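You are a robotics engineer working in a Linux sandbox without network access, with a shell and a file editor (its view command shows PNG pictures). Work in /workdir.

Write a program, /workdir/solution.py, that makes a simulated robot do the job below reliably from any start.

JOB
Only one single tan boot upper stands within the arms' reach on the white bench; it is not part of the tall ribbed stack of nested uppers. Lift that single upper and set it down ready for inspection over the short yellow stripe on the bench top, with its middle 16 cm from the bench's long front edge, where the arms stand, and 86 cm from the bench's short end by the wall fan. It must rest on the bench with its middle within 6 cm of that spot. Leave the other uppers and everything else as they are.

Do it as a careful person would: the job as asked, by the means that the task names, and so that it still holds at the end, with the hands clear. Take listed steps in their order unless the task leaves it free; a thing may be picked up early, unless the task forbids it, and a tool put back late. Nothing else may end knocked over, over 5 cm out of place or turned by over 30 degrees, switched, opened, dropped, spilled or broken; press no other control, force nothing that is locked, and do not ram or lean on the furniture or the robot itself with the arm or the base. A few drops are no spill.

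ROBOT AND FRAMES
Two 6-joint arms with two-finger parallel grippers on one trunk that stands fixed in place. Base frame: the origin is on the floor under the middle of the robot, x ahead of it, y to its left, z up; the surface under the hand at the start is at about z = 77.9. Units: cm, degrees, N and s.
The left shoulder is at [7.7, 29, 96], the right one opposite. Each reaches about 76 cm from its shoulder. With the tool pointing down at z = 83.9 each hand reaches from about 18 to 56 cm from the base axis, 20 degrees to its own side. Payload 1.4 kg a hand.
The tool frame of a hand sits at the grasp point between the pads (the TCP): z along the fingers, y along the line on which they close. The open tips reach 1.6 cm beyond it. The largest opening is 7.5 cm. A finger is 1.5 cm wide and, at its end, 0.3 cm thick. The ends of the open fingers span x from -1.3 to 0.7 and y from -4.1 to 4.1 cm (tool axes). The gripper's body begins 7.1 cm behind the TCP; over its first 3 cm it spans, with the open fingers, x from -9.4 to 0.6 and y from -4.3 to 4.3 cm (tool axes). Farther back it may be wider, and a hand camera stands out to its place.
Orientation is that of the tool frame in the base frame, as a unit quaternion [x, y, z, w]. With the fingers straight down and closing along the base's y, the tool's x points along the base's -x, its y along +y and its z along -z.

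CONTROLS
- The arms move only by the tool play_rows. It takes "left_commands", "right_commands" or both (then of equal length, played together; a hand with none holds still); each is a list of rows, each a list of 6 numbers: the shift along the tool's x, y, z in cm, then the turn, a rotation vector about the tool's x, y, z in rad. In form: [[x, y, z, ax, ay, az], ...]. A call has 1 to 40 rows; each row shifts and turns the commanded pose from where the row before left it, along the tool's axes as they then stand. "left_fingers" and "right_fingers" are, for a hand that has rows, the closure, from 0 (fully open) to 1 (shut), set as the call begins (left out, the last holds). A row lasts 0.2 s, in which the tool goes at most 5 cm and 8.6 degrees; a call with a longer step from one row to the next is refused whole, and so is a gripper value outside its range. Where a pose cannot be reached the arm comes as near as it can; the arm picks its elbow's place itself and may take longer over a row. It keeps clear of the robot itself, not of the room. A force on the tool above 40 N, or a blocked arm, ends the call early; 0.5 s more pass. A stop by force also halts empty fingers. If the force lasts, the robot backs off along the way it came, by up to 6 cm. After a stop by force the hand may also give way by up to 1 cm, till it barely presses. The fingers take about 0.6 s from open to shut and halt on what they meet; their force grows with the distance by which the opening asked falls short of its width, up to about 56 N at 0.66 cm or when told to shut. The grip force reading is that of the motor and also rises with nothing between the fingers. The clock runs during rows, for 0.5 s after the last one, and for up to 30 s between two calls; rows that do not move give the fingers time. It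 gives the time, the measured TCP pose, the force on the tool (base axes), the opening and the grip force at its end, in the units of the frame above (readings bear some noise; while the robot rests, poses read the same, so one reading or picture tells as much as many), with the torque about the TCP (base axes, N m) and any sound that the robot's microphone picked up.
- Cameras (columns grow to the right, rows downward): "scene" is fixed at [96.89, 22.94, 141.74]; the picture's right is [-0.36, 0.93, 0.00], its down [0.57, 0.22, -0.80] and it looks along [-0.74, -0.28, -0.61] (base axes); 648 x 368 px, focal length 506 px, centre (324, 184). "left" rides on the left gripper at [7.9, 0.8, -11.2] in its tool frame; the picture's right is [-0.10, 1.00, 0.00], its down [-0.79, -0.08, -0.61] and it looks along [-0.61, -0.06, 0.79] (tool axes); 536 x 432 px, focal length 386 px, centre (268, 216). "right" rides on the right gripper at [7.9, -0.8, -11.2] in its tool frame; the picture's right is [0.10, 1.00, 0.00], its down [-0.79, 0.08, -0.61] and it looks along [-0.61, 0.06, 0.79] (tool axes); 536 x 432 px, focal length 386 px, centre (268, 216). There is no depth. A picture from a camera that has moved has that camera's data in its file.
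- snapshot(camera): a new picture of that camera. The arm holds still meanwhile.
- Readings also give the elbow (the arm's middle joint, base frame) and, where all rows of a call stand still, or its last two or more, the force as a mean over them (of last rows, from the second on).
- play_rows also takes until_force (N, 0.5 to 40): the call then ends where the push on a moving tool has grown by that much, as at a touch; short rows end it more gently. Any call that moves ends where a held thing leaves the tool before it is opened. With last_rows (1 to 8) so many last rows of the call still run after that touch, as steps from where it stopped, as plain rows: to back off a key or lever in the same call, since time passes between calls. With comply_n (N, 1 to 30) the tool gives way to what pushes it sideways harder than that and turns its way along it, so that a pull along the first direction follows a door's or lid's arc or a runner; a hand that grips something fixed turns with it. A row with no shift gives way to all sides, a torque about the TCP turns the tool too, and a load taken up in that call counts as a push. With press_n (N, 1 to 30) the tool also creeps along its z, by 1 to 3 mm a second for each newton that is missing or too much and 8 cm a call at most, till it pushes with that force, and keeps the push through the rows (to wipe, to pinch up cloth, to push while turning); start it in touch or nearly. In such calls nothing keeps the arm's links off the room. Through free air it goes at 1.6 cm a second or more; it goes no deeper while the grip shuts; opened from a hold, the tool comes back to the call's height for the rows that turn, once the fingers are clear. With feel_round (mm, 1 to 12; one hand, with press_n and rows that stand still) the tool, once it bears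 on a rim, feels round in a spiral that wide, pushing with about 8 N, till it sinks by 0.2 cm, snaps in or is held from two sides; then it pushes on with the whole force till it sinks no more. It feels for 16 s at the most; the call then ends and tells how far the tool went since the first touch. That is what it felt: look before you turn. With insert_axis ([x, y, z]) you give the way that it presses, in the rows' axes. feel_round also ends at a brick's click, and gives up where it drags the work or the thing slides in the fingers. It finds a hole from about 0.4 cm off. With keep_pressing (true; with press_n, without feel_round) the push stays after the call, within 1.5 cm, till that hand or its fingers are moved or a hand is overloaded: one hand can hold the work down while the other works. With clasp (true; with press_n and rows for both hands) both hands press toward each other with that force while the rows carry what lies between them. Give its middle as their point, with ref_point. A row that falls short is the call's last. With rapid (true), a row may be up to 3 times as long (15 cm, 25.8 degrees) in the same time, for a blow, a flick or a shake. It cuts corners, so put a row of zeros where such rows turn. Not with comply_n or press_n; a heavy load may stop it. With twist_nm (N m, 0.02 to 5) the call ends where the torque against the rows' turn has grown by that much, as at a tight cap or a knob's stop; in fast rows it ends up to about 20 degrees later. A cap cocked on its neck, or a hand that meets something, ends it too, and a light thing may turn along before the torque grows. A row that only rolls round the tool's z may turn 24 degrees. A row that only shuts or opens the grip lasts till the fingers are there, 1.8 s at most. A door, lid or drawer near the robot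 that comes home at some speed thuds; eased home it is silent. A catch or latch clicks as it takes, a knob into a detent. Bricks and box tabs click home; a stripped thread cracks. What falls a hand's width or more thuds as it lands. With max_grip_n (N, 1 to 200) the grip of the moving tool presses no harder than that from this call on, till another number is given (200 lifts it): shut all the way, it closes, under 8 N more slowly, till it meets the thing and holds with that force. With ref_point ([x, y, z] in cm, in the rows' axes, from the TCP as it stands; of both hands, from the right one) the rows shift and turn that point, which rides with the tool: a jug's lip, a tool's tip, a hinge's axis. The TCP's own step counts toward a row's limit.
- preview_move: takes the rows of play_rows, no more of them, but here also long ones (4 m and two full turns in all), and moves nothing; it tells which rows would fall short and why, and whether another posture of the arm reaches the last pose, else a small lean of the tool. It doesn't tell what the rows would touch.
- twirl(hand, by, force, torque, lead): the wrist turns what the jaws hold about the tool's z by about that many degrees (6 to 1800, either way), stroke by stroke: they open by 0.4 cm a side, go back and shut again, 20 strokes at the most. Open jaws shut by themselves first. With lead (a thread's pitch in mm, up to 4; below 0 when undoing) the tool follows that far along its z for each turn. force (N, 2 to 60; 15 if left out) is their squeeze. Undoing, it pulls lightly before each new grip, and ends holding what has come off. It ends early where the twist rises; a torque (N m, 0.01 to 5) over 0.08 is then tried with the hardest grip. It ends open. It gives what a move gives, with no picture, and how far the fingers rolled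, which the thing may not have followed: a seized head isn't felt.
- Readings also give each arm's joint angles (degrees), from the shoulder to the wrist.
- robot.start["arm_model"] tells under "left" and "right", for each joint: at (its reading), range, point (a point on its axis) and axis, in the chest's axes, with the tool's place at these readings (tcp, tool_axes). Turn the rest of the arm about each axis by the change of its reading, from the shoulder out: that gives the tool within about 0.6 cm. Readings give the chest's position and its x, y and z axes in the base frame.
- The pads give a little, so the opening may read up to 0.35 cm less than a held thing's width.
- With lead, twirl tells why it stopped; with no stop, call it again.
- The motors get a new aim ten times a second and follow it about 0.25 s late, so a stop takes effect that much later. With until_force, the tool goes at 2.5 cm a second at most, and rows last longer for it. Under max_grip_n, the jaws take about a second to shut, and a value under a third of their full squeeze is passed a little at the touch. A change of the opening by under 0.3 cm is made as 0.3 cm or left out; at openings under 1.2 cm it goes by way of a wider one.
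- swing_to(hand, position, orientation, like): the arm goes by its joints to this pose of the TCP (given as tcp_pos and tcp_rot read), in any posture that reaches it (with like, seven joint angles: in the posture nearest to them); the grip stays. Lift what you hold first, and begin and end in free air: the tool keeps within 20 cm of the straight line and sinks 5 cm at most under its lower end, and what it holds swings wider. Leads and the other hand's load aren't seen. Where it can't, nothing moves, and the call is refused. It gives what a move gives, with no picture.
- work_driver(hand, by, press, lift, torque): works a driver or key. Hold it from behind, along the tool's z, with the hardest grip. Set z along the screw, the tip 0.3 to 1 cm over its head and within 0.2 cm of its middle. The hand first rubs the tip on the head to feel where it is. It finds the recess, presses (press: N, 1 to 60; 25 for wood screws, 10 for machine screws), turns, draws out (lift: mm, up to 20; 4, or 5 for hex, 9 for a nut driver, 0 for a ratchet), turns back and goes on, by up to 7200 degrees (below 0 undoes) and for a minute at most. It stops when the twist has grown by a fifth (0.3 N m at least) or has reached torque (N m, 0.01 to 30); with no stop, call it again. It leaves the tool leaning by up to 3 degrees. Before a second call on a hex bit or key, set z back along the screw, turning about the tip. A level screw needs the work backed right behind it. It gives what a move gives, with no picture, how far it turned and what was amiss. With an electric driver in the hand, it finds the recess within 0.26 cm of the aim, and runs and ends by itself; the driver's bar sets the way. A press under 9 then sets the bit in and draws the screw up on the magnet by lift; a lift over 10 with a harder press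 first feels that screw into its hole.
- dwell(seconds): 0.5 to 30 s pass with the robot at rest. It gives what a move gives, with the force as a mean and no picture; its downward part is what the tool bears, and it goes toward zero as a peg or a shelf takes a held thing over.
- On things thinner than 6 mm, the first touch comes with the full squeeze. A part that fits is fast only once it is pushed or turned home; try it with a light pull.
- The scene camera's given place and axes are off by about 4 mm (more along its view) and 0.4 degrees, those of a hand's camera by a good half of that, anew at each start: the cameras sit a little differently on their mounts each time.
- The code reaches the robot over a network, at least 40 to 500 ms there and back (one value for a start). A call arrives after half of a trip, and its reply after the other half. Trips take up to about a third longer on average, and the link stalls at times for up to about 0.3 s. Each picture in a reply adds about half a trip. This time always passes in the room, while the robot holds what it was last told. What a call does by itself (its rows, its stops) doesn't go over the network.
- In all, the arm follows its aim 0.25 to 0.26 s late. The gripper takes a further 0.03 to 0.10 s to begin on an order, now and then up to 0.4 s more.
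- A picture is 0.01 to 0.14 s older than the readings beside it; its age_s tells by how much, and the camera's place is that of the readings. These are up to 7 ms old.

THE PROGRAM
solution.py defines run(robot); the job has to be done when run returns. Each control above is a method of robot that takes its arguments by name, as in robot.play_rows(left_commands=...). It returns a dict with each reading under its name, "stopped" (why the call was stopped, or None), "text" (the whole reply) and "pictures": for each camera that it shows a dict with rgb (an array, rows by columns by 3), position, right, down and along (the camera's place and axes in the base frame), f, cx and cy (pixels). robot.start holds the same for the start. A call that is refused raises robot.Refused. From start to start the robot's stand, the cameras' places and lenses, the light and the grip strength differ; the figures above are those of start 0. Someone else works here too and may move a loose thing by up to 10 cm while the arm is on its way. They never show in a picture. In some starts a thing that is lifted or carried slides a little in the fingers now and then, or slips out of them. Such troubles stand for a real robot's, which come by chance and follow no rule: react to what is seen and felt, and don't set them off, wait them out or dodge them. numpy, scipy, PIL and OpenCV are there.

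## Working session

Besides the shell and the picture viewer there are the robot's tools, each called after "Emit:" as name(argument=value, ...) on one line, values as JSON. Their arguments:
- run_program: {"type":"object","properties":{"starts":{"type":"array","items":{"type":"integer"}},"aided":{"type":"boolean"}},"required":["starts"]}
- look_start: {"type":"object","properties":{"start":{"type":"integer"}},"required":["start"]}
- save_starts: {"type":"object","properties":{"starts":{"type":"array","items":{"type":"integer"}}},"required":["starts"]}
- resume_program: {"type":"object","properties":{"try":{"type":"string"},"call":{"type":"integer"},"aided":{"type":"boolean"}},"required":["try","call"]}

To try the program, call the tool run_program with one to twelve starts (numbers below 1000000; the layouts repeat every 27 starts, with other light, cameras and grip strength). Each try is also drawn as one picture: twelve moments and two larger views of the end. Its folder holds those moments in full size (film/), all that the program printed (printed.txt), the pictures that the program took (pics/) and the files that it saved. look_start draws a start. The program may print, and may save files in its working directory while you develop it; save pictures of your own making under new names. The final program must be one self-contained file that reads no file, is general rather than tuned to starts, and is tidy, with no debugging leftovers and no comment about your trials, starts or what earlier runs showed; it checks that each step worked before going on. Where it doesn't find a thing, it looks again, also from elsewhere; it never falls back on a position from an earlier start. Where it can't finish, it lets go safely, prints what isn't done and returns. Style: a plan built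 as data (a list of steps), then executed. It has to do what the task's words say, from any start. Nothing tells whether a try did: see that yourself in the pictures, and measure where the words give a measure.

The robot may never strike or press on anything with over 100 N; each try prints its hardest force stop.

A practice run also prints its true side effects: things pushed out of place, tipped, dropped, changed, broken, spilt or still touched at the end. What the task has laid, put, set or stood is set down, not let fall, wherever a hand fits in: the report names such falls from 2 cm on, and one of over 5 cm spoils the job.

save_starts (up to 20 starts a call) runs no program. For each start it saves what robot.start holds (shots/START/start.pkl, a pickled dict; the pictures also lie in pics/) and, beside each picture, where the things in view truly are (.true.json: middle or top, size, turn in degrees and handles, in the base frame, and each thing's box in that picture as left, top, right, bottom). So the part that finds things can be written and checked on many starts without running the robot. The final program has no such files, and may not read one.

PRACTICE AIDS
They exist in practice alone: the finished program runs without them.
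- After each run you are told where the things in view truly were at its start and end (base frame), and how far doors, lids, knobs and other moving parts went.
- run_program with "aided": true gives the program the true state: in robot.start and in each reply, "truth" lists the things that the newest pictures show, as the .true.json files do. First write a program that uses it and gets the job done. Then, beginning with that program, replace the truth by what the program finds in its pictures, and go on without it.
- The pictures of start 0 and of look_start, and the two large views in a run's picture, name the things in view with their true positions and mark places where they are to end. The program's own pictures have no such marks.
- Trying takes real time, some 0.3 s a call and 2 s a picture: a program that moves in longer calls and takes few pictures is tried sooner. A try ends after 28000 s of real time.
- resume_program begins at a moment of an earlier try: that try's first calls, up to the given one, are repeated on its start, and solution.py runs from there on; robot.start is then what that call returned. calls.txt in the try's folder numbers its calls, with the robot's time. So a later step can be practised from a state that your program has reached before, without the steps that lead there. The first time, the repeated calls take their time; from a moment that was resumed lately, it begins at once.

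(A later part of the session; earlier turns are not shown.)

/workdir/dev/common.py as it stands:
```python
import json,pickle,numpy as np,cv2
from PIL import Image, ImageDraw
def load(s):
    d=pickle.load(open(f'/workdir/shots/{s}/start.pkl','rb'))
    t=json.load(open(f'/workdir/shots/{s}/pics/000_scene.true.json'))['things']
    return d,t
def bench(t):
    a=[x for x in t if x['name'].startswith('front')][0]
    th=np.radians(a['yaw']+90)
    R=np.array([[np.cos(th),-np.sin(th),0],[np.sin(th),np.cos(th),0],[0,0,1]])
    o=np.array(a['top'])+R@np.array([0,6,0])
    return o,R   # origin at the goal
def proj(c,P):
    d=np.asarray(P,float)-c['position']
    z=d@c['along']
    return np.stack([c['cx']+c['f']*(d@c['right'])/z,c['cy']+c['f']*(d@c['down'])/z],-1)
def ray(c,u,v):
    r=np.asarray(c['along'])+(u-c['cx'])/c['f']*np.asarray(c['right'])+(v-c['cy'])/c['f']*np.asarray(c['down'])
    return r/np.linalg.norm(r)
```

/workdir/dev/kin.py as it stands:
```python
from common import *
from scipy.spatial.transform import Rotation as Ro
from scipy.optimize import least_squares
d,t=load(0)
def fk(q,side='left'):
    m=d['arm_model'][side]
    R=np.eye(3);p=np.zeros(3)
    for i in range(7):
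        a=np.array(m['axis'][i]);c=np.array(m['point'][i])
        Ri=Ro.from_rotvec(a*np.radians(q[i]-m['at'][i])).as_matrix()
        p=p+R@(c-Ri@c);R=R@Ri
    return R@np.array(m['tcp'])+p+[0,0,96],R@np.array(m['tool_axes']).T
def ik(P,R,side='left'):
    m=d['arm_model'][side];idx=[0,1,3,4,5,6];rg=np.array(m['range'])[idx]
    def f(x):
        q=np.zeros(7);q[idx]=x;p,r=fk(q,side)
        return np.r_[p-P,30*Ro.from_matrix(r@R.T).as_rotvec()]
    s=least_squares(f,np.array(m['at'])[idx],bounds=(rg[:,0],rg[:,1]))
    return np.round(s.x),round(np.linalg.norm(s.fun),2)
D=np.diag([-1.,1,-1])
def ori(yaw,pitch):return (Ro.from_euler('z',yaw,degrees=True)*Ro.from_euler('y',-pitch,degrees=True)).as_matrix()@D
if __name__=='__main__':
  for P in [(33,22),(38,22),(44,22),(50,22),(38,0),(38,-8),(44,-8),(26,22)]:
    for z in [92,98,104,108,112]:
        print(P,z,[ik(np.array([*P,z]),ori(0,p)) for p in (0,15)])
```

```bash
cd /workdir/dev && python3 -c "
from kin import *
np.set_printoptions(linewidth=200)
for P in [(40,-7.5),(42,-9),(42,0),(52,22),(50,12),(45,40),(25,20),(30,10)]:
    for z in [90,96,101]:
        print(P,z,*[ '%s %s |'%ik(np.array([*P,z]),ori(y,p)) for y,p in ((0,20),(0,25),(0,30),(-15,25))])
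"
cd /workdir && cat > solution.py <<'E'
import pickle, time
import numpy as np
from scipy.spatial.transform import Rotation as Ro
D=np.diag([-1.,1,-1])
def ori(yaw,pitch):return Ro.from_euler('z',yaw,degrees=True)*Ro.from_euler('y',-pitch,degrees=True)*Ro.from_matrix(D)
def run(robot):
    st={'r':robot.start}; log=[]
    def note(tag,r):
        st['r']=r; log.append((tag,r))
        u=[x for x in r.get('truth',[]) if x['name'].startswith('single')] if isinstance(r.get('truth'),list) else r.get('truth')
        e=(Ro.from_quat(r['left_tcp_rot'])*Ro.from_matrix(D).inv()).as_euler('ZYX',degrees=True)
        print(tag,r['time'],r['left_tcp_pos'],np.round(e,1),r['left_force'],r['left_gripper_width'],r['left_gripper_force'],r['stopped'],list(r['pictures']),u)
    def move(tag,P,R,step=2.,**k):
        r=st['r'];p=np.array(r['left_tcp_pos']);R0=Ro.from_quat(r['left_tcp_rot'])
        d=np.array(P)-p;w=(R0.inv()*R).as_rotvec()
        n=int(max(1,np.ceil(np.linalg.norm(d)/step),np.ceil(np.degrees(np.linalg.norm(w))/5)))
        rows=[[*(R0*Ro.from_rotvec(w*i/n)).inv().apply(d/n),*(w/n)] for i in range(n)]
        print('   aim',np.round(P,2))
        note(tag,robot.play_rows(left_commands=[[float(v) for v in x] for x in rows],**k))
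    def snap(*c):
        for x in c: note('snap '+x,robot.snapshot(camera=x))
    tr=robot.start['truth']
    if isinstance(tr,dict): tr=tr['things']
    u=[x for x in tr if x['name'].startswith('single')][0]
    a=[x for x in tr if x['name'].startswith('front')][0]
    yaw=a['yaw']+90;Rb=Ro.from_euler('z',yaw,degrees=True);zb=a['top'][2]
    goal=np.array(a['top'])+Rb.apply([0,6,0])
    c=np.array([*u['centre'][:2],zb])
    g=c+Rb.apply([-2,.5,0])
    p=np.array(robot.start['left_tcp_pos'])
    move('up',[p[0]-2,p[1],103],ori(0,0))
    move('look',[g[0]-9,g[1],103],ori(yaw,0));print(st['r']['text']);snap('left');print(st['r']['text'])
    move('look2',[g[0]-5,g[1],104],ori(yaw,12));snap('left')
    R=ori(yaw,22)
    move('pre',g+[0,0,21],R);snap('left')
    move('pre2',g+[0,0,17],R,1);snap('left')
    move('down',g+[0,0,12.5],R,1);snap('left','scene')
    note('close',robot.play_rows(left_commands=[[0]*6]*5,left_fingers=1,max_grip_n=20));print(st['r']['text']);snap('left','scene')
    move('lift',g+[0,0,17.5],R,1);snap('left','scene')
    g2=g+goal-c
    move('carry',g2+[0,0,17.5],R,1.5);snap('left','scene','right')
    move('lower',g2+[0,0,12.5],R,.7);snap('left','scene')
    note('open',robot.play_rows(left_commands=[[0]*6]*4,left_fingers=0));snap('left')
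    move('away',g2+[0,0,22],R,1.5);snap('left','scene')
    pickle.dump(log,open('log.pkl','wb'))
E
```

```text
(40, -7.5) 90 [ 49.  52.  47.  67. 105.  47.] 0.0 | [ 50.  47.  57.  60. 109.  48.] 0.0 | [ 52.  43.  64.  53. 113.  48.] 0.0 | [ 50.  44.  63.  52. 104.  32.] 0.0 |
(40, -7.5) 96 [ 49.  60.  19.  88. 105.  47.] 0.28 | [ 50.  50.  37.  76. 109.  48.] 0.0 | [ 52.  44.  49.  67. 113.  48.] 0.0 | [ 50.  45.  46.  67. 104.  32.] 0.0 |
(40, -7.5) 101 [ 49.  52.  23.  88. 105.  47.] 2.42 | [ 50.  53.  20.  88. 109.  47.] 1.29 | [ 52.  55.  17.  88. 113.  48.] 0.17 | [ 50.  56.  15.  88. 104.  32.] 0.42 |
(42, -9) 90 [ 49.  69.  14.  83. 105.  47.] 0.03 | [ 50.  56.  40.  67. 109.  47.] 0.0 | [ 51.  51.  51.  58. 113.  47.] 0.0 | [ 49.  52.  49.  58. 104.  32.] 0.0 |
(42, -9) 96 [ 48.  63.  14.  87. 105.  46.] 1.95 | [ 50.  63.  14.  86. 109.  47.] 0.86 | [ 51.  57.  26.  77. 113.  47.] 0.0 | [ 49.  63.  14.  83. 104.  32.] 0.06 |
(42, -9) 101 [ 48.  56.  17.  88. 105.  46.] 3.92 | [ 50.  58.  14.  88. 109.  46.] 2.81 | [ 51.  58.  14.  86. 113.  46.] 1.72 | [ 49.  57.  14.  85. 104.  31.] 2.02 |
(42, 0) 90 [ 41.  39.  70.  56. 103.  39.] 0.0 | [ 42.  35.  77.  49. 107.  40.] 0.0 | [ 44.  32.  83.  42. 110.  40.] 0.0 | [ 41.  33.  81.  44. 101.  24.] 0.0 |
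(42, 0) 96 [ 41.  40.  55.  70. 103.  39.] 0.0 | [ 42.  35.  64.  62. 107.  40.] 0.0 | [ 44.  31.  72.  55. 110.  40.] 0.0 | [ 41.  32.  68.  57. 101.  24.] 0.0 |
(42, 0) 101 [ 41.  46.  32.  87. 103.  39.] 0.0 | [ 42.  38.  47.  76. 107.  40.] 0.0 | [ 44.  33.  57.  68. 110.  40.] 0.0 | [ 41.  35.  53.  70. 101.  24.] 0.0 |
(52, 22) 90 [10. 36. 75. 49. 93. 10.] 0.0 | [11. 32. 83. 41. 94. 10.] 0.0 | [11. 28. 91. 32. 95.  9.] 0.0 | [10. 32. 83. 40. 88. -5.] 0.0 |
(52, 22) 96 [10. 36. 61. 63. 93. 10.] 0.0 | [11. 31. 71. 54. 94. 10.] 0.0 | [11. 26. 80. 45. 95.  9.] 0.0 | [10. 30. 71. 53. 88. -5.] 0.0 |
(52, 22) 101 [10. 40. 43. 77. 93. 10.] 0.0 | [11. 33. 56. 66. 94. 10.] 0.0 | [11. 27. 67. 57. 95.  9.] 0.0 | [10. 32. 57. 66. 88. -5.] 0.0 |
(50, 12) 90 [23. 39. 70. 52. 98. 22.] 0.0 | [ 24.  34.  78.  44. 100.  22.] 0.0 | [ 24.  30.  86.  36. 102.  22.] 0.0 | [23. 34. 80. 41. 93.  7.] 0.0 |
(50, 12) 96 [23. 40. 56. 66. 98. 22.] 0.0 | [ 24.  34.  66.  57. 100.  22.] 0.0 | [ 24.  29.  75.  49. 102.  22.] 0.0 | [23. 33. 68. 55. 93.  7.] 0.0 |
(50, 12) 101 [23. 46. 33. 83. 98. 22.] 0.0 | [ 24.  37.  50.  71. 100.  22.] 0.0 | [ 24.  30.  61.  61. 102.  22.] 0.0 | [23. 35. 52. 68. 93.  7.] 0.0 |
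(45, 40) 90 [-15.  22.  96.  42.  85. -14.] 0.0 | [-16.  18. 103.  35.  84. -14.] 0.0 | [-16.  14. 109.  28.  82. -14.] 0.0 | [-17.  19. 101.  38.  77. -29.] 0.0 |
(45, 40) 96 [-15.  20.  85.  55.  85. -14.] 0.0 | [-16.  16.  92.  48.  84. -14.] 0.0 | [-16.  11.  99.  41.  82. -14.] 0.0 | [-17.  17.  90.  51.  77. -29.] 0.0 |
(45, 40) 101 [-15.  21.  72.  67.  85. -14.] 0.0 | [-16.  16.  80.  60.  84. -14.] 0.0 | [-16.  11.  87.  52.  82. -14.] 0.0 | [-17.  18.  78.  63.  77. -29.] 0.0 |
(25, 20) 90 [ 30. -19. 138.  43. 100.  28.] 0.0 | [ 32. -23. 142.  40. 103.  30.] 0.0 | [ 35. -27. 145.  37. 106.  31.] 0.0 | [ 30. -24. 143.  37.  96.  14.] 0.0 |
(25, 20) 96 [ 30. -21. 126.  58. 100.  28.] 0.0 | [ 32. -25. 129.  54. 103.  30.] 0.0 | [ 35. -29. 132.  51. 106.  31.] 0.0 | [ 30. -26. 130.  52.  96.  14.] 0.0 |
(25, 20) 101 [ 30. -20. 114.  69. 100.  28.] 0.0 | [ 32. -24. 117.  65. 103.  30.] 0.0 | [ 35. -28. 120.  62. 106.  31.] 0.0 | [ 30. -25. 118.  63.  96.  14.] 0.0 |
(30, 10) 90 [ 42.   5. 118.  42. 103.  40.] 0.0 | [ 44.   2. 122.  38. 107.  41.] 0.0 | [ 46.  -1. 125.  34. 111.  42.] 0.0 | [ 42.  -0. 124.  34. 101.  25.] 0.0 |
(30, 10) 96 [ 42.   2. 106.  56. 103.  40.] 0.0 | [ 44.  -1. 110.  52. 107.  41.] 0.0 | [ 46.  -4. 114.  48. 111.  42.] 0.0 | [ 42.  -3. 113.  48. 101.  25.] 0.0 |
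(30, 10) 101 [ 42.   2.  95.  68. 103.  40.] 0.0 | [ 44.  -1.  99.  63. 107.  41.] 0.0 | [ 46.  -4. 103.  59. 111.  42.] 0.0 | [ 42.  -3. 101.  59. 101.  25.] 0.0 |
```

Emit:
run_program(starts=[0], aided=true)

```text
start 0: the program crashed; ended at 3 s after 3 calls; force stops 0; side effects: none; picture: runs/004_start0/film.png
truly, at the start (base frame, cm): single boot upper from the front edge middle [42.6, 24.8, 84.5]; front bench area top [44.1, -3.9, 77.9], turned -89.0 degrees; leather offcut middle [37.9, -37.6, 78.0], turned -99.0 degrees; leather offcut middle [43.1, -35.6, 78.0], turned -99.0 degrees; tie cord middle [65.1, -12.9, 77.2]
truly, at the end (base frame, cm): single boot upper from the front edge middle [42.6, 24.8, 84.5]; front bench area top [44.1, -3.9, 77.9], turned -89.0 degrees; leather offcut middle [37.9, -37.6, 78.0], turned -99.0 degrees; leather offcut middle [43.1, -35.6, 78.0], turned -99.0 degrees; tie cord middle [65.1, -12.9, 77.2]
   aim [ 28.83  12.92 103.  ]
up 1.2 [28.75, 13.2, 102.4] [-0.3  0.5  0.5] [-0.7, 0.6, -3.7] 7.5 0.0 None [] [{'name': 'single boot upper from the front edge', 'centre': [42.6, 24.8, 84.5], 'corners': [[59.1, 26.2, 78.0], [44.5, 34.1, 78.0], [33.8, 21.8, 78.0], [55.4, 18.0, 78.0]], 'top_z': 95.5}]
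   aim [ 31.59  25.27 103.  ]
look 3.1 [31.32, 23.29, 103.36] [ 1.3 -0.6 -0.1] [3.4, -1.9, 3.2] 7.5 0.1 None [] [{'name': 'single boot upper from the front edge', 'centre': [42.6, 24.8, 84.5], 'corners': [[59.1, 26.2, 78.0], [44.5, 34.1, 78.0], [33.8, 21.8, 78.0], [55.4, 18.0, 78.0]], 'top_z': 95.5}]
time: 3.1
left_tcp_pos: [31.32, 23.29, 103.36]
left_tcp_rot: [-0.011, 1.0, -0.001, 0.005]
left_force: [3.4, -1.9, 3.2]
left_wrist_torque: [0.04, -0.06, 0.04]
left_gripper_width: 7.5
left_gripper_force: 0.1
left_joint angles: [12.6, 7.6, 0.0, 84.0, 87.7, 90.0, 13.9]
left_elbow: [11.41, 28.79, 122.2]
left hand out of reach, approached as far as the arm can: row 7 (row 7: joint 4 at its end (1 is at the shoulder); short by 1.8 cm and 0.0 degrees)
right_tcp_pos: [31.9, -10.18, 97.99]
right_tcp_rot: [-0.002, 1.0, 0.001, 0.005]
right_force: [-0.2, 0.5, 0.0]
right_wrist_torque: [0.0, 0.05, 0.02]
right_gripper_width: 7.5
right_gripper_force: 0.1
right_joint angles: [33.3, 19.5, 0.0, 81.7, 78.3, 90.2, 33.1]
right_elbow: [15.01, -24.1, 120.91]
left joints allow a turn about the tool's z of: [140.0, -110.0]
chest position: [-0.02, -0.02, 95.99]
chest axes: [[1.0, 0.0, 0.0], [0.0, 1.0, 0.0], [0.0, 0.0, 1.0]]
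Traceback (most recent call last):
  File "solution.py", line 32, in run
    move('look',[g[0]-9,g[1],103],ori(yaw,0));print(st['r']['text']);snap('left');print(st['r']['text'])
                                                                     ~~~~^^^^^^^^
  File "solution.py", line 21, in snap
    for x in c: note('snap '+x,robot.snapshot(camera=x))
                ~~~~^^^^^^^^^^^^^^^^^^^^^^^^^^^^^^^^^^^^
  File "solution.py", line 11, in note
    e=(Ro.from_quat(r['left_tcp_rot'])*Ro.from_matrix(D).inv()).as_euler('ZYX',degrees=True)
                    ~^^^^^^^^^^^^^^^^
KeyError: 'left_tcp_rot'
```

```bash
cd /workdir && python3 - <<'E'
s=open('solution.py').read()
s=s.replace("        for x in c: note('snap '+x,robot.snapshot(camera=x))","        for x in c: note('snap '+x,{**st['r'],**robot.snapshot(camera=x)})")
s=s.replace("u=[x for x in r.get('truth',[]) if x['name'].startswith('single')] if","u=[(x['centre'],x['corners'],x['top_z']) for x in r.get('truth',[]) if x['name'].startswith('single')] if")
s=s.replace("        print(tag,","        if tag[:4]!='snap':print(tag,").replace("print(st['r']['text']);snap('left');print","snap('left');print").replace(";print(st['r']['text']);snap('left','scene')",";snap('left','scene')")
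open('solution.py','w').write(s)
E
```

```text
(no output)
```

Emit:
run_program(starts=[0], aided=true)

```text
start 0: the program ran to its end; ended at 27 s after 30 calls; force stops 0; side effects: none; picture: runs/005_start0/film.png
truly, at the start (base frame, cm): single boot upper from the front edge middle [42.6, 24.8, 84.5]; front bench area top [44.1, -3.9, 77.9], turned -89.0 degrees; leather offcut middle [37.9, -37.6, 78.0], turned -99.0 degrees; leather offcut middle [43.1, -35.6, 78.0], turned -99.0 degrees; tie cord middle [65.1, -12.9, 77.2]
truly, at the end (base frame, cm): single boot upper from the front edge middle [42.2, 4.4, 84.5]; front bench area top [44.1, -3.9, 77.9], turned -89.0 degrees; leather offcut middle [37.9, -37.6, 78.0], turned -99.0 degrees; leather offcut middle [43.1, -35.6, 78.0], turned -99.0 degrees; tie cord middle [65.1, -12.9, 77.2]; innermost boot upper from the row middle [82.8, 0.4, 82.4]; second boot upper from the row middle [83.8, 0.4, 83.5]; third boot upper from the row middle [85.0, 0.4, 84.7]; fourth boot upper from the row middle [86.4, 0.3, 85.8]
truly, parts that move: earbud case lid turns from 0 (shut) to 105 (open) degrees: -0 at the start, -0 to -0 on the way, -0 at the end
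5], [[59.1, 26.2, 78.0], [44.5, 34.1, 78.0], [33.8, 21.8, 78.0], [55.4, 18.0, 78.0]], 95.5)]
   aim [ 31.59  25.27 103.  ]
look 3.1 [31.23, 23.3, 103.24] [ 1.1 -0.2  0.1] [0.4, -0.9, 1.0] 7.5 0.1 None [] [([42.6, 24.8, 84.5], [[59.1, 26.2, 78.0], [44.5, 34.1, 78.0], [33.8, 21.8, 78.0], [55.4, 18.0, 78.0]], 95.5)]
taken
   aim [ 35.59  25.27 104.  ]
look2 4.6 [35.46, 24.89, 103.76] [  1.3 -11.2  -0.6] [2.4, -0.9, 0.2] 7.5 0.0 None [] [([42.6, 24.8, 84.5], [[59.1, 26.2, 78.0], [44.5, 34.1, 78.0], [33.8, 21.8, 78.0], [55.4, 18.0, 78.0]], 95.5)]
   aim [40.59 25.27 98.9 ]
pre 6.1 [40.87, 25.45, 99.46] [  0.9 -23.2  -0.5] [3.2, -1.7, 1.3] 7.5 0.0 None [] [([42.6, 24.8, 84.5], [[59.1, 26.2, 78.0], [44.5, 34.1, 78.0], [33.8, 21.8, 78.0], [55.4, 18.0, 78.0]], 95.5)]
   aim [40.59 25.27 94.9 ]
pre2 7.7 [40.71, 25.48, 95.14] [  0.8 -22.7   0.3] [-2.1, -0.9, 2.2] 7.5 0.0 None [] [([42.6, 24.8, 84.5], [[59.1, 26.2, 78.0], [44.5, 34.1, 78.0], [33.8, 21.8, 78.0], [55.4, 18.0, 78.0]], 95.5)]
   aim [40.59 25.27 90.4 ]
down 9.4 [40.72, 25.35, 90.58] [  0.8 -22.5   0.1] [-0.4, -0.4, 2.6] 7.5 0.1 None [] [([42.6, 24.8, 84.5], [[59.2, 26.3, 78.0], [42.0, 33.1, 78.0], [33.8, 21.8, 78.0], [55.5, 18.1, 78.0]], 95.5)]
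close 16.0 [40.86, 25.29, 90.22] [  1.4 -22.6  -0. ] [-0.8, 0.7, 0.1] 0.81 17.6 None [] [([42.8, 25.0, 84.7], [[59.5, 25.6, 78.0], [44.7, 33.2, 79.0], [32.1, 23.8, 78.2], [55.0, 17.9, 78.1]], 96.2)]
   aim [40.59 25.27 95.4 ]
lift 18.6 [39.75, 25.4, 94.09] [  0.7 -18.6   0.6] [0.3, -0.3, -3.1] 0.48 24.3 None [] [([41.1, 24.8, 88.0], [[54.9, 24.1, 79.1], [43.3, 32.6, 82.4], [30.4, 24.1, 82.1], [51.7, 15.9, 80.2]], 99.9)]
   aim [41.99  2.56 95.4 ]
carry 22.6 [42.01, 3.48, 96.41] [  0.7 -23.   -0.1] [-4.4, 3.8, -3.8] 0.46 24.1 None [] [([43.9, 3.5, 90.3], [[58.4, 2.7, 82.4], [46.7, 11.3, 85.0], [33.8, 2.8, 83.7], [55.0, -5.5, 83.2]], 102.3)]
   aim [41.99  2.56 90.4 ]
lower 23.6 [42.01, 3.49, 96.42] [  0.7 -23.   -0.1] [-2.4, 2.9, -1.9] 0.46 23.7 None [] [([44.0, 3.5, 90.3], [[58.4, 2.7, 82.4], [46.7, 11.3, 85.0], [33.8, 2.8, 83.7], [55.0, -5.5, 83.2]], 102.3)]
open 25.6 [42.18, 3.43, 96.45] [  0.9 -23.4  -0.3] [-1.6, 1.4, -1.1] 7.5 0.1 None [] [([42.2, 4.4, 84.5], [[58.8, 5.8, 78.0], [44.1, 13.8, 78.0], [33.4, 1.5, 78.0], [55.0, -2.4, 78.0]], 95.5)]
   aim [41.99  2.56 99.9 ]
away 26.4 [42.17, 3.41, 96.49] [  0.9 -23.4  -0.3] [-4.8, 4.1, -3.3] 7.5 0.0 None [] [([42.2, 4.4, 84.5], [[58.8, 5.8, 78.0], [44.1, 13.8, 78.0], [33.4, 1.5, 78.0], [55.0, -2.4, 78.0]], 95.5)]
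```

```bash
ls /workdir/runs/*/ /workdir/runs/005_start0/*
```

```text
/workdir/runs/005_start0/calls.txt
/workdir/runs/005_start0/film.png
/workdir/runs/005_start0/log.pkl
/workdir/runs/005_start0/printed.txt
/workdir/runs/005_start0/solution.py

/workdir/runs/002_start1/:
pics

/workdir/runs/004_start0/:
calls.txt
film
film.png
pics
printed.txt
solution.py

/workdir/runs/005_start0/:
calls.txt
film
film.png
log.pkl
pics
printed.txt
solution.py

/workdir/runs/005_start0/film:
00_0s.png
01_6s.png
02_10s.png
03_10s.png
04_16s.png
05_16s.png
06_19s.png
07_23s.png
08_24s.png
09_24s.png
10_27s.png
11_27s.png

/workdir/runs/005_start0/pics:
000_left.json
000_left.png
000_right.json
000_right.png
000_scene.json
000_scene.png
003_left.json
003_left.png
005_left.json
005_left.png
008_left.json
008_left.png
010_left.json
010_left.png
012_left.json
012_left.png
013_scene.json
013_scene.png
016_left.json
016_left.png
017_scene.json
017_scene.png
019_left.json
019_left.png
020_scene.json
020_scene.png
022_left.json
022_left.png
023_scene.json
023_scene.png
024_right.json
024_right.png
026_left.json
026_left.png
027_scene.json
027_scene.png
029_left.json
029_left.png
031_left.json
031_left.png
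032_scene.json
032_scene.png
```

```bash
cd /workdir/runs/005_start0 && cut -c1-220 calls.txt; python3 -c "
import pickle
L=pickle.load(open('log.pkl','rb'))
for t,r in L:
    if t in('lift','carry','lower','open','away'):
        print('==',t);print('\n'.join(l for l in r['text'].split('\n') if not l.startswith(('right','chest'))))
print(r.keys())
"
cat > /workdir/dev/mont.py <<'E'
import sys,glob
from PIL import Image,ImageDraw
def mont(files,out,n=4,sc=1.):
    ims=[Image.open(f).convert('RGB') for f in files]
    for im,f in zip(ims,files): ImageDraw.Draw(im).text((5,5),f[-34:],fill=(255,0,0))
    w=max(i.size[0] for i in ims);h=max(i.size[1] for i in ims)
    S=Image.new('RGB',(w*min(n,len(ims)),h*((len(ims)+n-1)//n)))
    for i,im in enumerate(ims): S.paste(im,((i%n)*w,(i//n)*h))
    S.resize((int(S.size[0]*sc),int(S.size[1]*sc)),Image.LANCZOS).save(out)
if __name__=='__main__': mont(sys.argv[3:],'/workdir/dev/m.png',int(sys.argv[1]),float(sys.argv[2]))
E
python3 /workdir/dev/mont.py 4 0.85 pics/*_left.png
```

```text
1 1.2 s play_rows
2 3.1 s play_rows
3 3.2 s snapshot
4 4.6 s play_rows
5 4.7 s snapshot
6 6.1 s play_rows
7 6.1 s snapshot
8 7.7 s play_rows
9 7.8 s snapshot
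10 9.4 s play_rows
11 9.5 s snapshot
12 9.6 s snapshot
13 16.0 s play_rows
14 16.0 s snapshot
15 16.1 s snapshot
16 18.6 s play_rows
17 18.7 s snapshot
18 18.8 s snapshot
19 22.6 s play_rows
20 22.6 s snapshot
21 22.7 s snapshot
22 22.8 s snapshot
23 23.6 s play_rows
24 23.7 s snapshot
25 23.8 s snapshot
26 25.6 s play_rows
27 25.6 s snapshot
28 26.4 s play_rows
29 26.5 s snapshot
30 26.6 s snapshot
== lift
time: 18.6
left_tcp_pos: [39.75, 25.4, 94.09]
left_tcp_rot: [-0.007, 0.987, 0.006, 0.162]
left_force: [0.3, -0.3, -3.1]
left_wrist_torque: [0.01, -0.02, 0.03]
left_gripper_width: 0.48
left_gripper_force: 24.3
left_joint angles: [8.4, 8.0, 0.0, 104.6, 49.0, 93.5, 8.6]
left_elbow: [11.6, 29.2, 122.09]
left joints allow a turn about the tool's z of: [130.0, -110.0]
== carry
time: 22.6
left_tcp_pos: [42.01, 3.48, 96.41]
left_tcp_rot: [-0.006, 0.98, 0.0, 0.199]
left_force: [-4.4, 3.8, -3.8]
left_wrist_torque: [-0.03, 0.04, -0.06]
left_gripper_width: 0.46
left_gripper_force: 24.1
left_joint angles: [38.3, 30.2, 0.0, 69.7, 61.7, 104.0, 36.6]
left_elbow: [17.99, 20.5, 118.8]
left hand out of reach, approached as far as the arm can: row 16 (row 16: the arm would meet the other arm; short by 0.9 cm and 0.0 degrees)
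left joints allow a turn about the tool's z of: [0.0, -80.0]
== lower
time: 23.6
left_tcp_pos: [42.01, 3.49, 96.42]
left_tcp_rot: [-0.006, 0.98, 0.0, 0.199]
left_force: [-2.4, 2.9, -1.9]
left_wrist_torque: [-0.01, 0.02, -0.08]
left_gripper_width: 0.46
left_gripper_force: 23.7
left_joint angles: [38.3, 30.2, 0.0, 69.7, 61.7, 104.0, 36.6]
left_elbow: [17.99, 20.5, 118.8]
left hand out of reach, approached as far as the arm can: row 1 (row 1: the arm would meet the other arm; short by 0.5 cm and 0.0 degrees)
left joints allow a turn about the tool's z of: [0.0, -80.0]
== open
time: 25.6
left_tcp_pos: [42.18, 3.43, 96.45]
left_tcp_rot: [-0.007, 0.979, -0.001, 0.203]
left_force: [-1.6, 1.4, -1.1]
left_mean force: [-1.02, 1.27, -0.84]
left_wrist_torque: [0.02, 0.03, -0.03]
left_gripper_width: 7.5
left_gripper_force: 0.1
left_joint angles: [38.3, 30.2, 0.0, 69.7, 61.3, 104.3, 36.8]
left_elbow: [17.99, 20.5, 118.8]
left joints allow a turn about the tool's z of: [0.0, -80.0]
== away
time: 26.4
left_tcp_pos: [42.17, 3.41, 96.49]
left_tcp_rot: [-0.007, 0.979, -0.001, 0.203]
left_force: [-4.8, 4.1, -3.3]
left_wrist_torque: [-0.09, -0.05, -0.02]
left_gripper_width: 7.5
left_gripper_force: 0.0
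left_joint angles: [38.3, 30.2, 0.0, 69.7, 61.4, 104.3, 36.8]
left_elbow: [17.99, 20.5, 118.8]
left hand out of reach, approached as far as the arm can: row 1 (row 1: the arm would meet the other arm; short by 1.0 cm and 0.0 degrees)
left joints allow a turn about the tool's z of: [0.0, -80.0]
dict_keys(['stopped', 'text', 'time', 'left_tcp_pos', 'left_tcp_rot', 'left_force', 'left_wrist_torque', 'left_gripper_width', 'left_gripper_force', 'left_joint angles', 'left_elbow', 'left hand out of reach, approached as far as the arm can', 'right_tcp_pos', 'right_tcp_rot', 'right_force', 'right_wrist_torque', 'right_gripper_width', 'right_gripper_force', 'right_joint angles', 'right_elbow', "left joints allow a turn about the tool's z of", 'chest position', 'chest axes', 'truth', 'pictures', 'taken'])
```

View /workdir/dev/m.png

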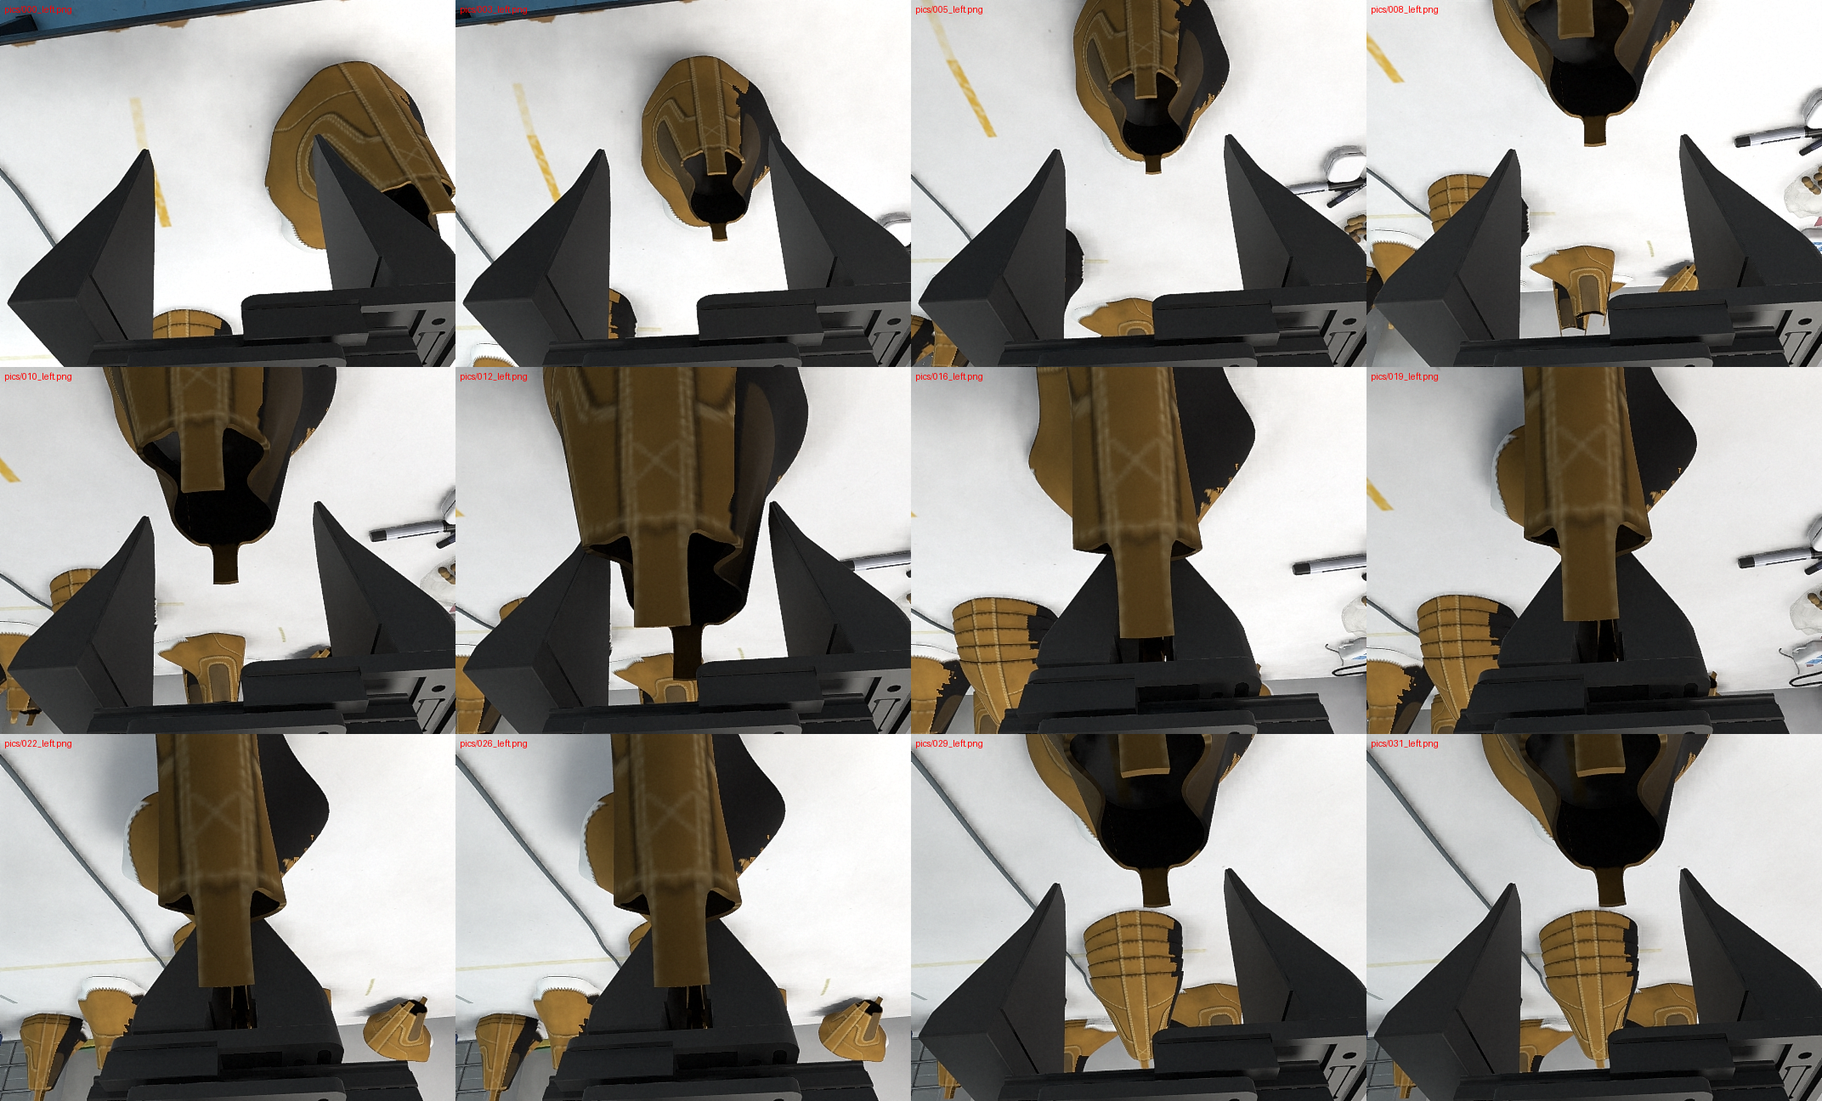

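View /workdir/runs/005_start0/film.png

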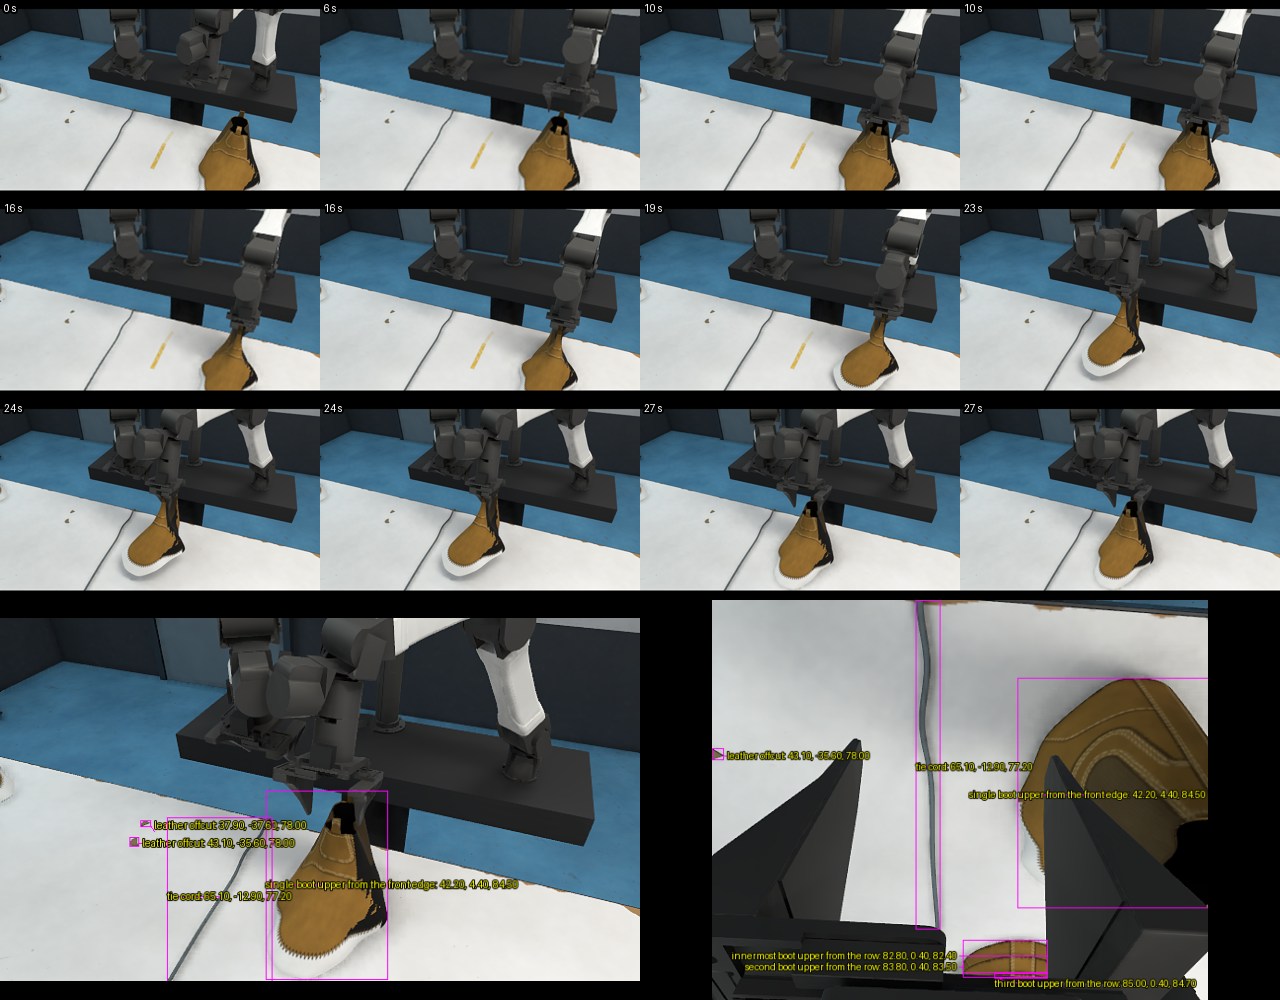

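```bash
cd /workdir && cat > solution.py <<'E'
import pickle, time
import numpy as np
from scipy.spatial.transform import Rotation as Ro
D=np.diag([-1.,1,-1])
def ori(yaw,pitch):return Ro.from_euler('z',yaw,degrees=True)*Ro.from_euler('y',-pitch,degrees=True)*Ro.from_matrix(D)
def run(robot):
    st={'r':robot.start}; log=[('start',robot.start)]
    cmd={s:(np.array(robot.start[s+'_tcp_pos']),Ro.from_quat(robot.start[s+'_tcp_rot'])) for s in('left','right')}
    out=open('notes.txt','w')
    def upper():
        u=[x for x in st['r'].get('truth',[]) if x['name'].startswith('single boot upper from the front')]
        if u: st['u']=u[0]
        return st['u']
    def note(tag,r):
        st['r']=r; log.append((tag,r)); u=upper()
        e=(Ro.from_quat(r['left_tcp_rot'])*Ro.from_matrix(D).inv()).as_euler('ZYX',degrees=True)
        if tag[:4]!='snap':print(tag,r['time'],np.round(r['left_tcp_pos']-cmd['left'][0],1),np.round(e,1),r['left_gripper_width'],r['left_gripper_force'],r['stopped'],u['centre'],min(c[2] for c in u['corners']),[(k,v) for k,v in r.items() if 'reach' in k or 'sound' in k],file=out,flush=True)
    def move(tag,P,R,step=2.,s='left',**k):
        p,R0=cmd[s]
        d=np.array(P)-p;w=(R0.inv()*R).as_rotvec()
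        n=int(max(1,np.ceil(np.linalg.norm(d)/step),np.ceil(np.degrees(np.linalg.norm(w))/5)))
        rows=[[*(R0*Ro.from_rotvec(w*i/n)).inv().apply(d/n),*(w/n)] for i in range(n)]
        cmd[s]=(np.array(P,float),R)
        r=robot.play_rows(**{s+'_commands':[[float(v) for v in x] for x in rows]},**k)
        note(tag,r)
        if r['stopped'] or 'out of reach' in r['text']:
            print(tag,r['stopped'],[(k,v) for k,v in r.items() if 'reach' in k])
            cmd[s]=(np.array(r[s+'_tcp_pos']),Ro.from_quat(r[s+'_tcp_rot']))
    def snap(tag,*c):
        for x in c: note('snap '+tag,{**st['r'],**robot.snapshot(camera=x)})
    a=[x for x in robot.start['truth'] if x['name'].startswith('front')][0]
    zb=a['top'][2]
    goal=np.array(a['top'])+Ro.from_euler('z',a['yaw']+90,degrees=True).apply([0,6,0])
    def pose():
        u=upper();c=np.array([*u['centre'][:2],zb])
        k=np.array(u['corners'])[:,:2]-c[:2];k=k[np.argmax(np.linalg.norm(k,axis=1))]
        yaw=np.degrees(np.arctan2(k[1],k[0]))-4.2
        return c,yaw,c+Ro.from_euler('z',yaw,degrees=True).apply([-1.8,.5,0])
    def survey(tag):
        c,yaw,g=pose();b=np.degrees(np.arctan2(g[1]-30,g[0]-6))
        move(tag,g+Ro.from_euler('z',b,degrees=True).apply([-10,0,23.5]),ori(b,10),3);snap(tag,'left','scene')
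    p=np.array(robot.start['left_tcp_pos'])
    move('park',[24,-32,101],ori(0,0),3,'right')
    move('up',[p[0]-2,p[1],zb+23.5],ori(0,10));snap('up','left','scene')
    for attempt in range(4):
        c0=pose()[0]
        survey('survey')
        c,yaw,g=pose();R=ori(yaw,25);G=g+[0,0,12.3];H=G-R.apply([0,0,8])
        if np.linalg.norm(c-c0)>1: print('moved before survey',c-c0,yaw)
        move('hover',H,R);snap('hover','left')
        if np.linalg.norm(pose()[0]-c)>1: print('moved before hover',pose()[0]-c,pose()[1]-yaw);continue
        move('down',G,R,1.2);snap('down','left')
        if np.linalg.norm(pose()[0]-c)>1: print('moved before down',pose()[0]-c,pose()[1]-yaw);move('back',H,R);continue
        note('close',robot.play_rows(left_commands=[[0]*6]*2,left_fingers=1,max_grip_n=20));snap('close','left')
        move('lift',G+[0,0,5],R,1);snap('lift','left','scene')
        G2=G
        if st['r']['left_gripper_width']>.2:
            G2=G+goal-c
            move('carry',G2+[0,0,5],R,1.5);snap('carry','left','scene')
            if not st['r']['stopped']: move('lower',G2,R,.7);snap('lower','left','scene')
        note('open',robot.play_rows(left_commands=[[0]*6]*3,left_fingers=0));snap('open','left')
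        move('away',cmd['left'][0]-R.apply([0,0,8]),R,1.5);snap('away','left')
        if np.linalg.norm(pose()[0]-goal)<3: break
        print('off',pose()[0]-goal)
    survey('check')
    print('end',np.round(pose()[0]-goal,1))
    pickle.dump(log,open('log.pkl','wb'))
E
cp solution.py dev/aided.py
```

```text
(no output)
```

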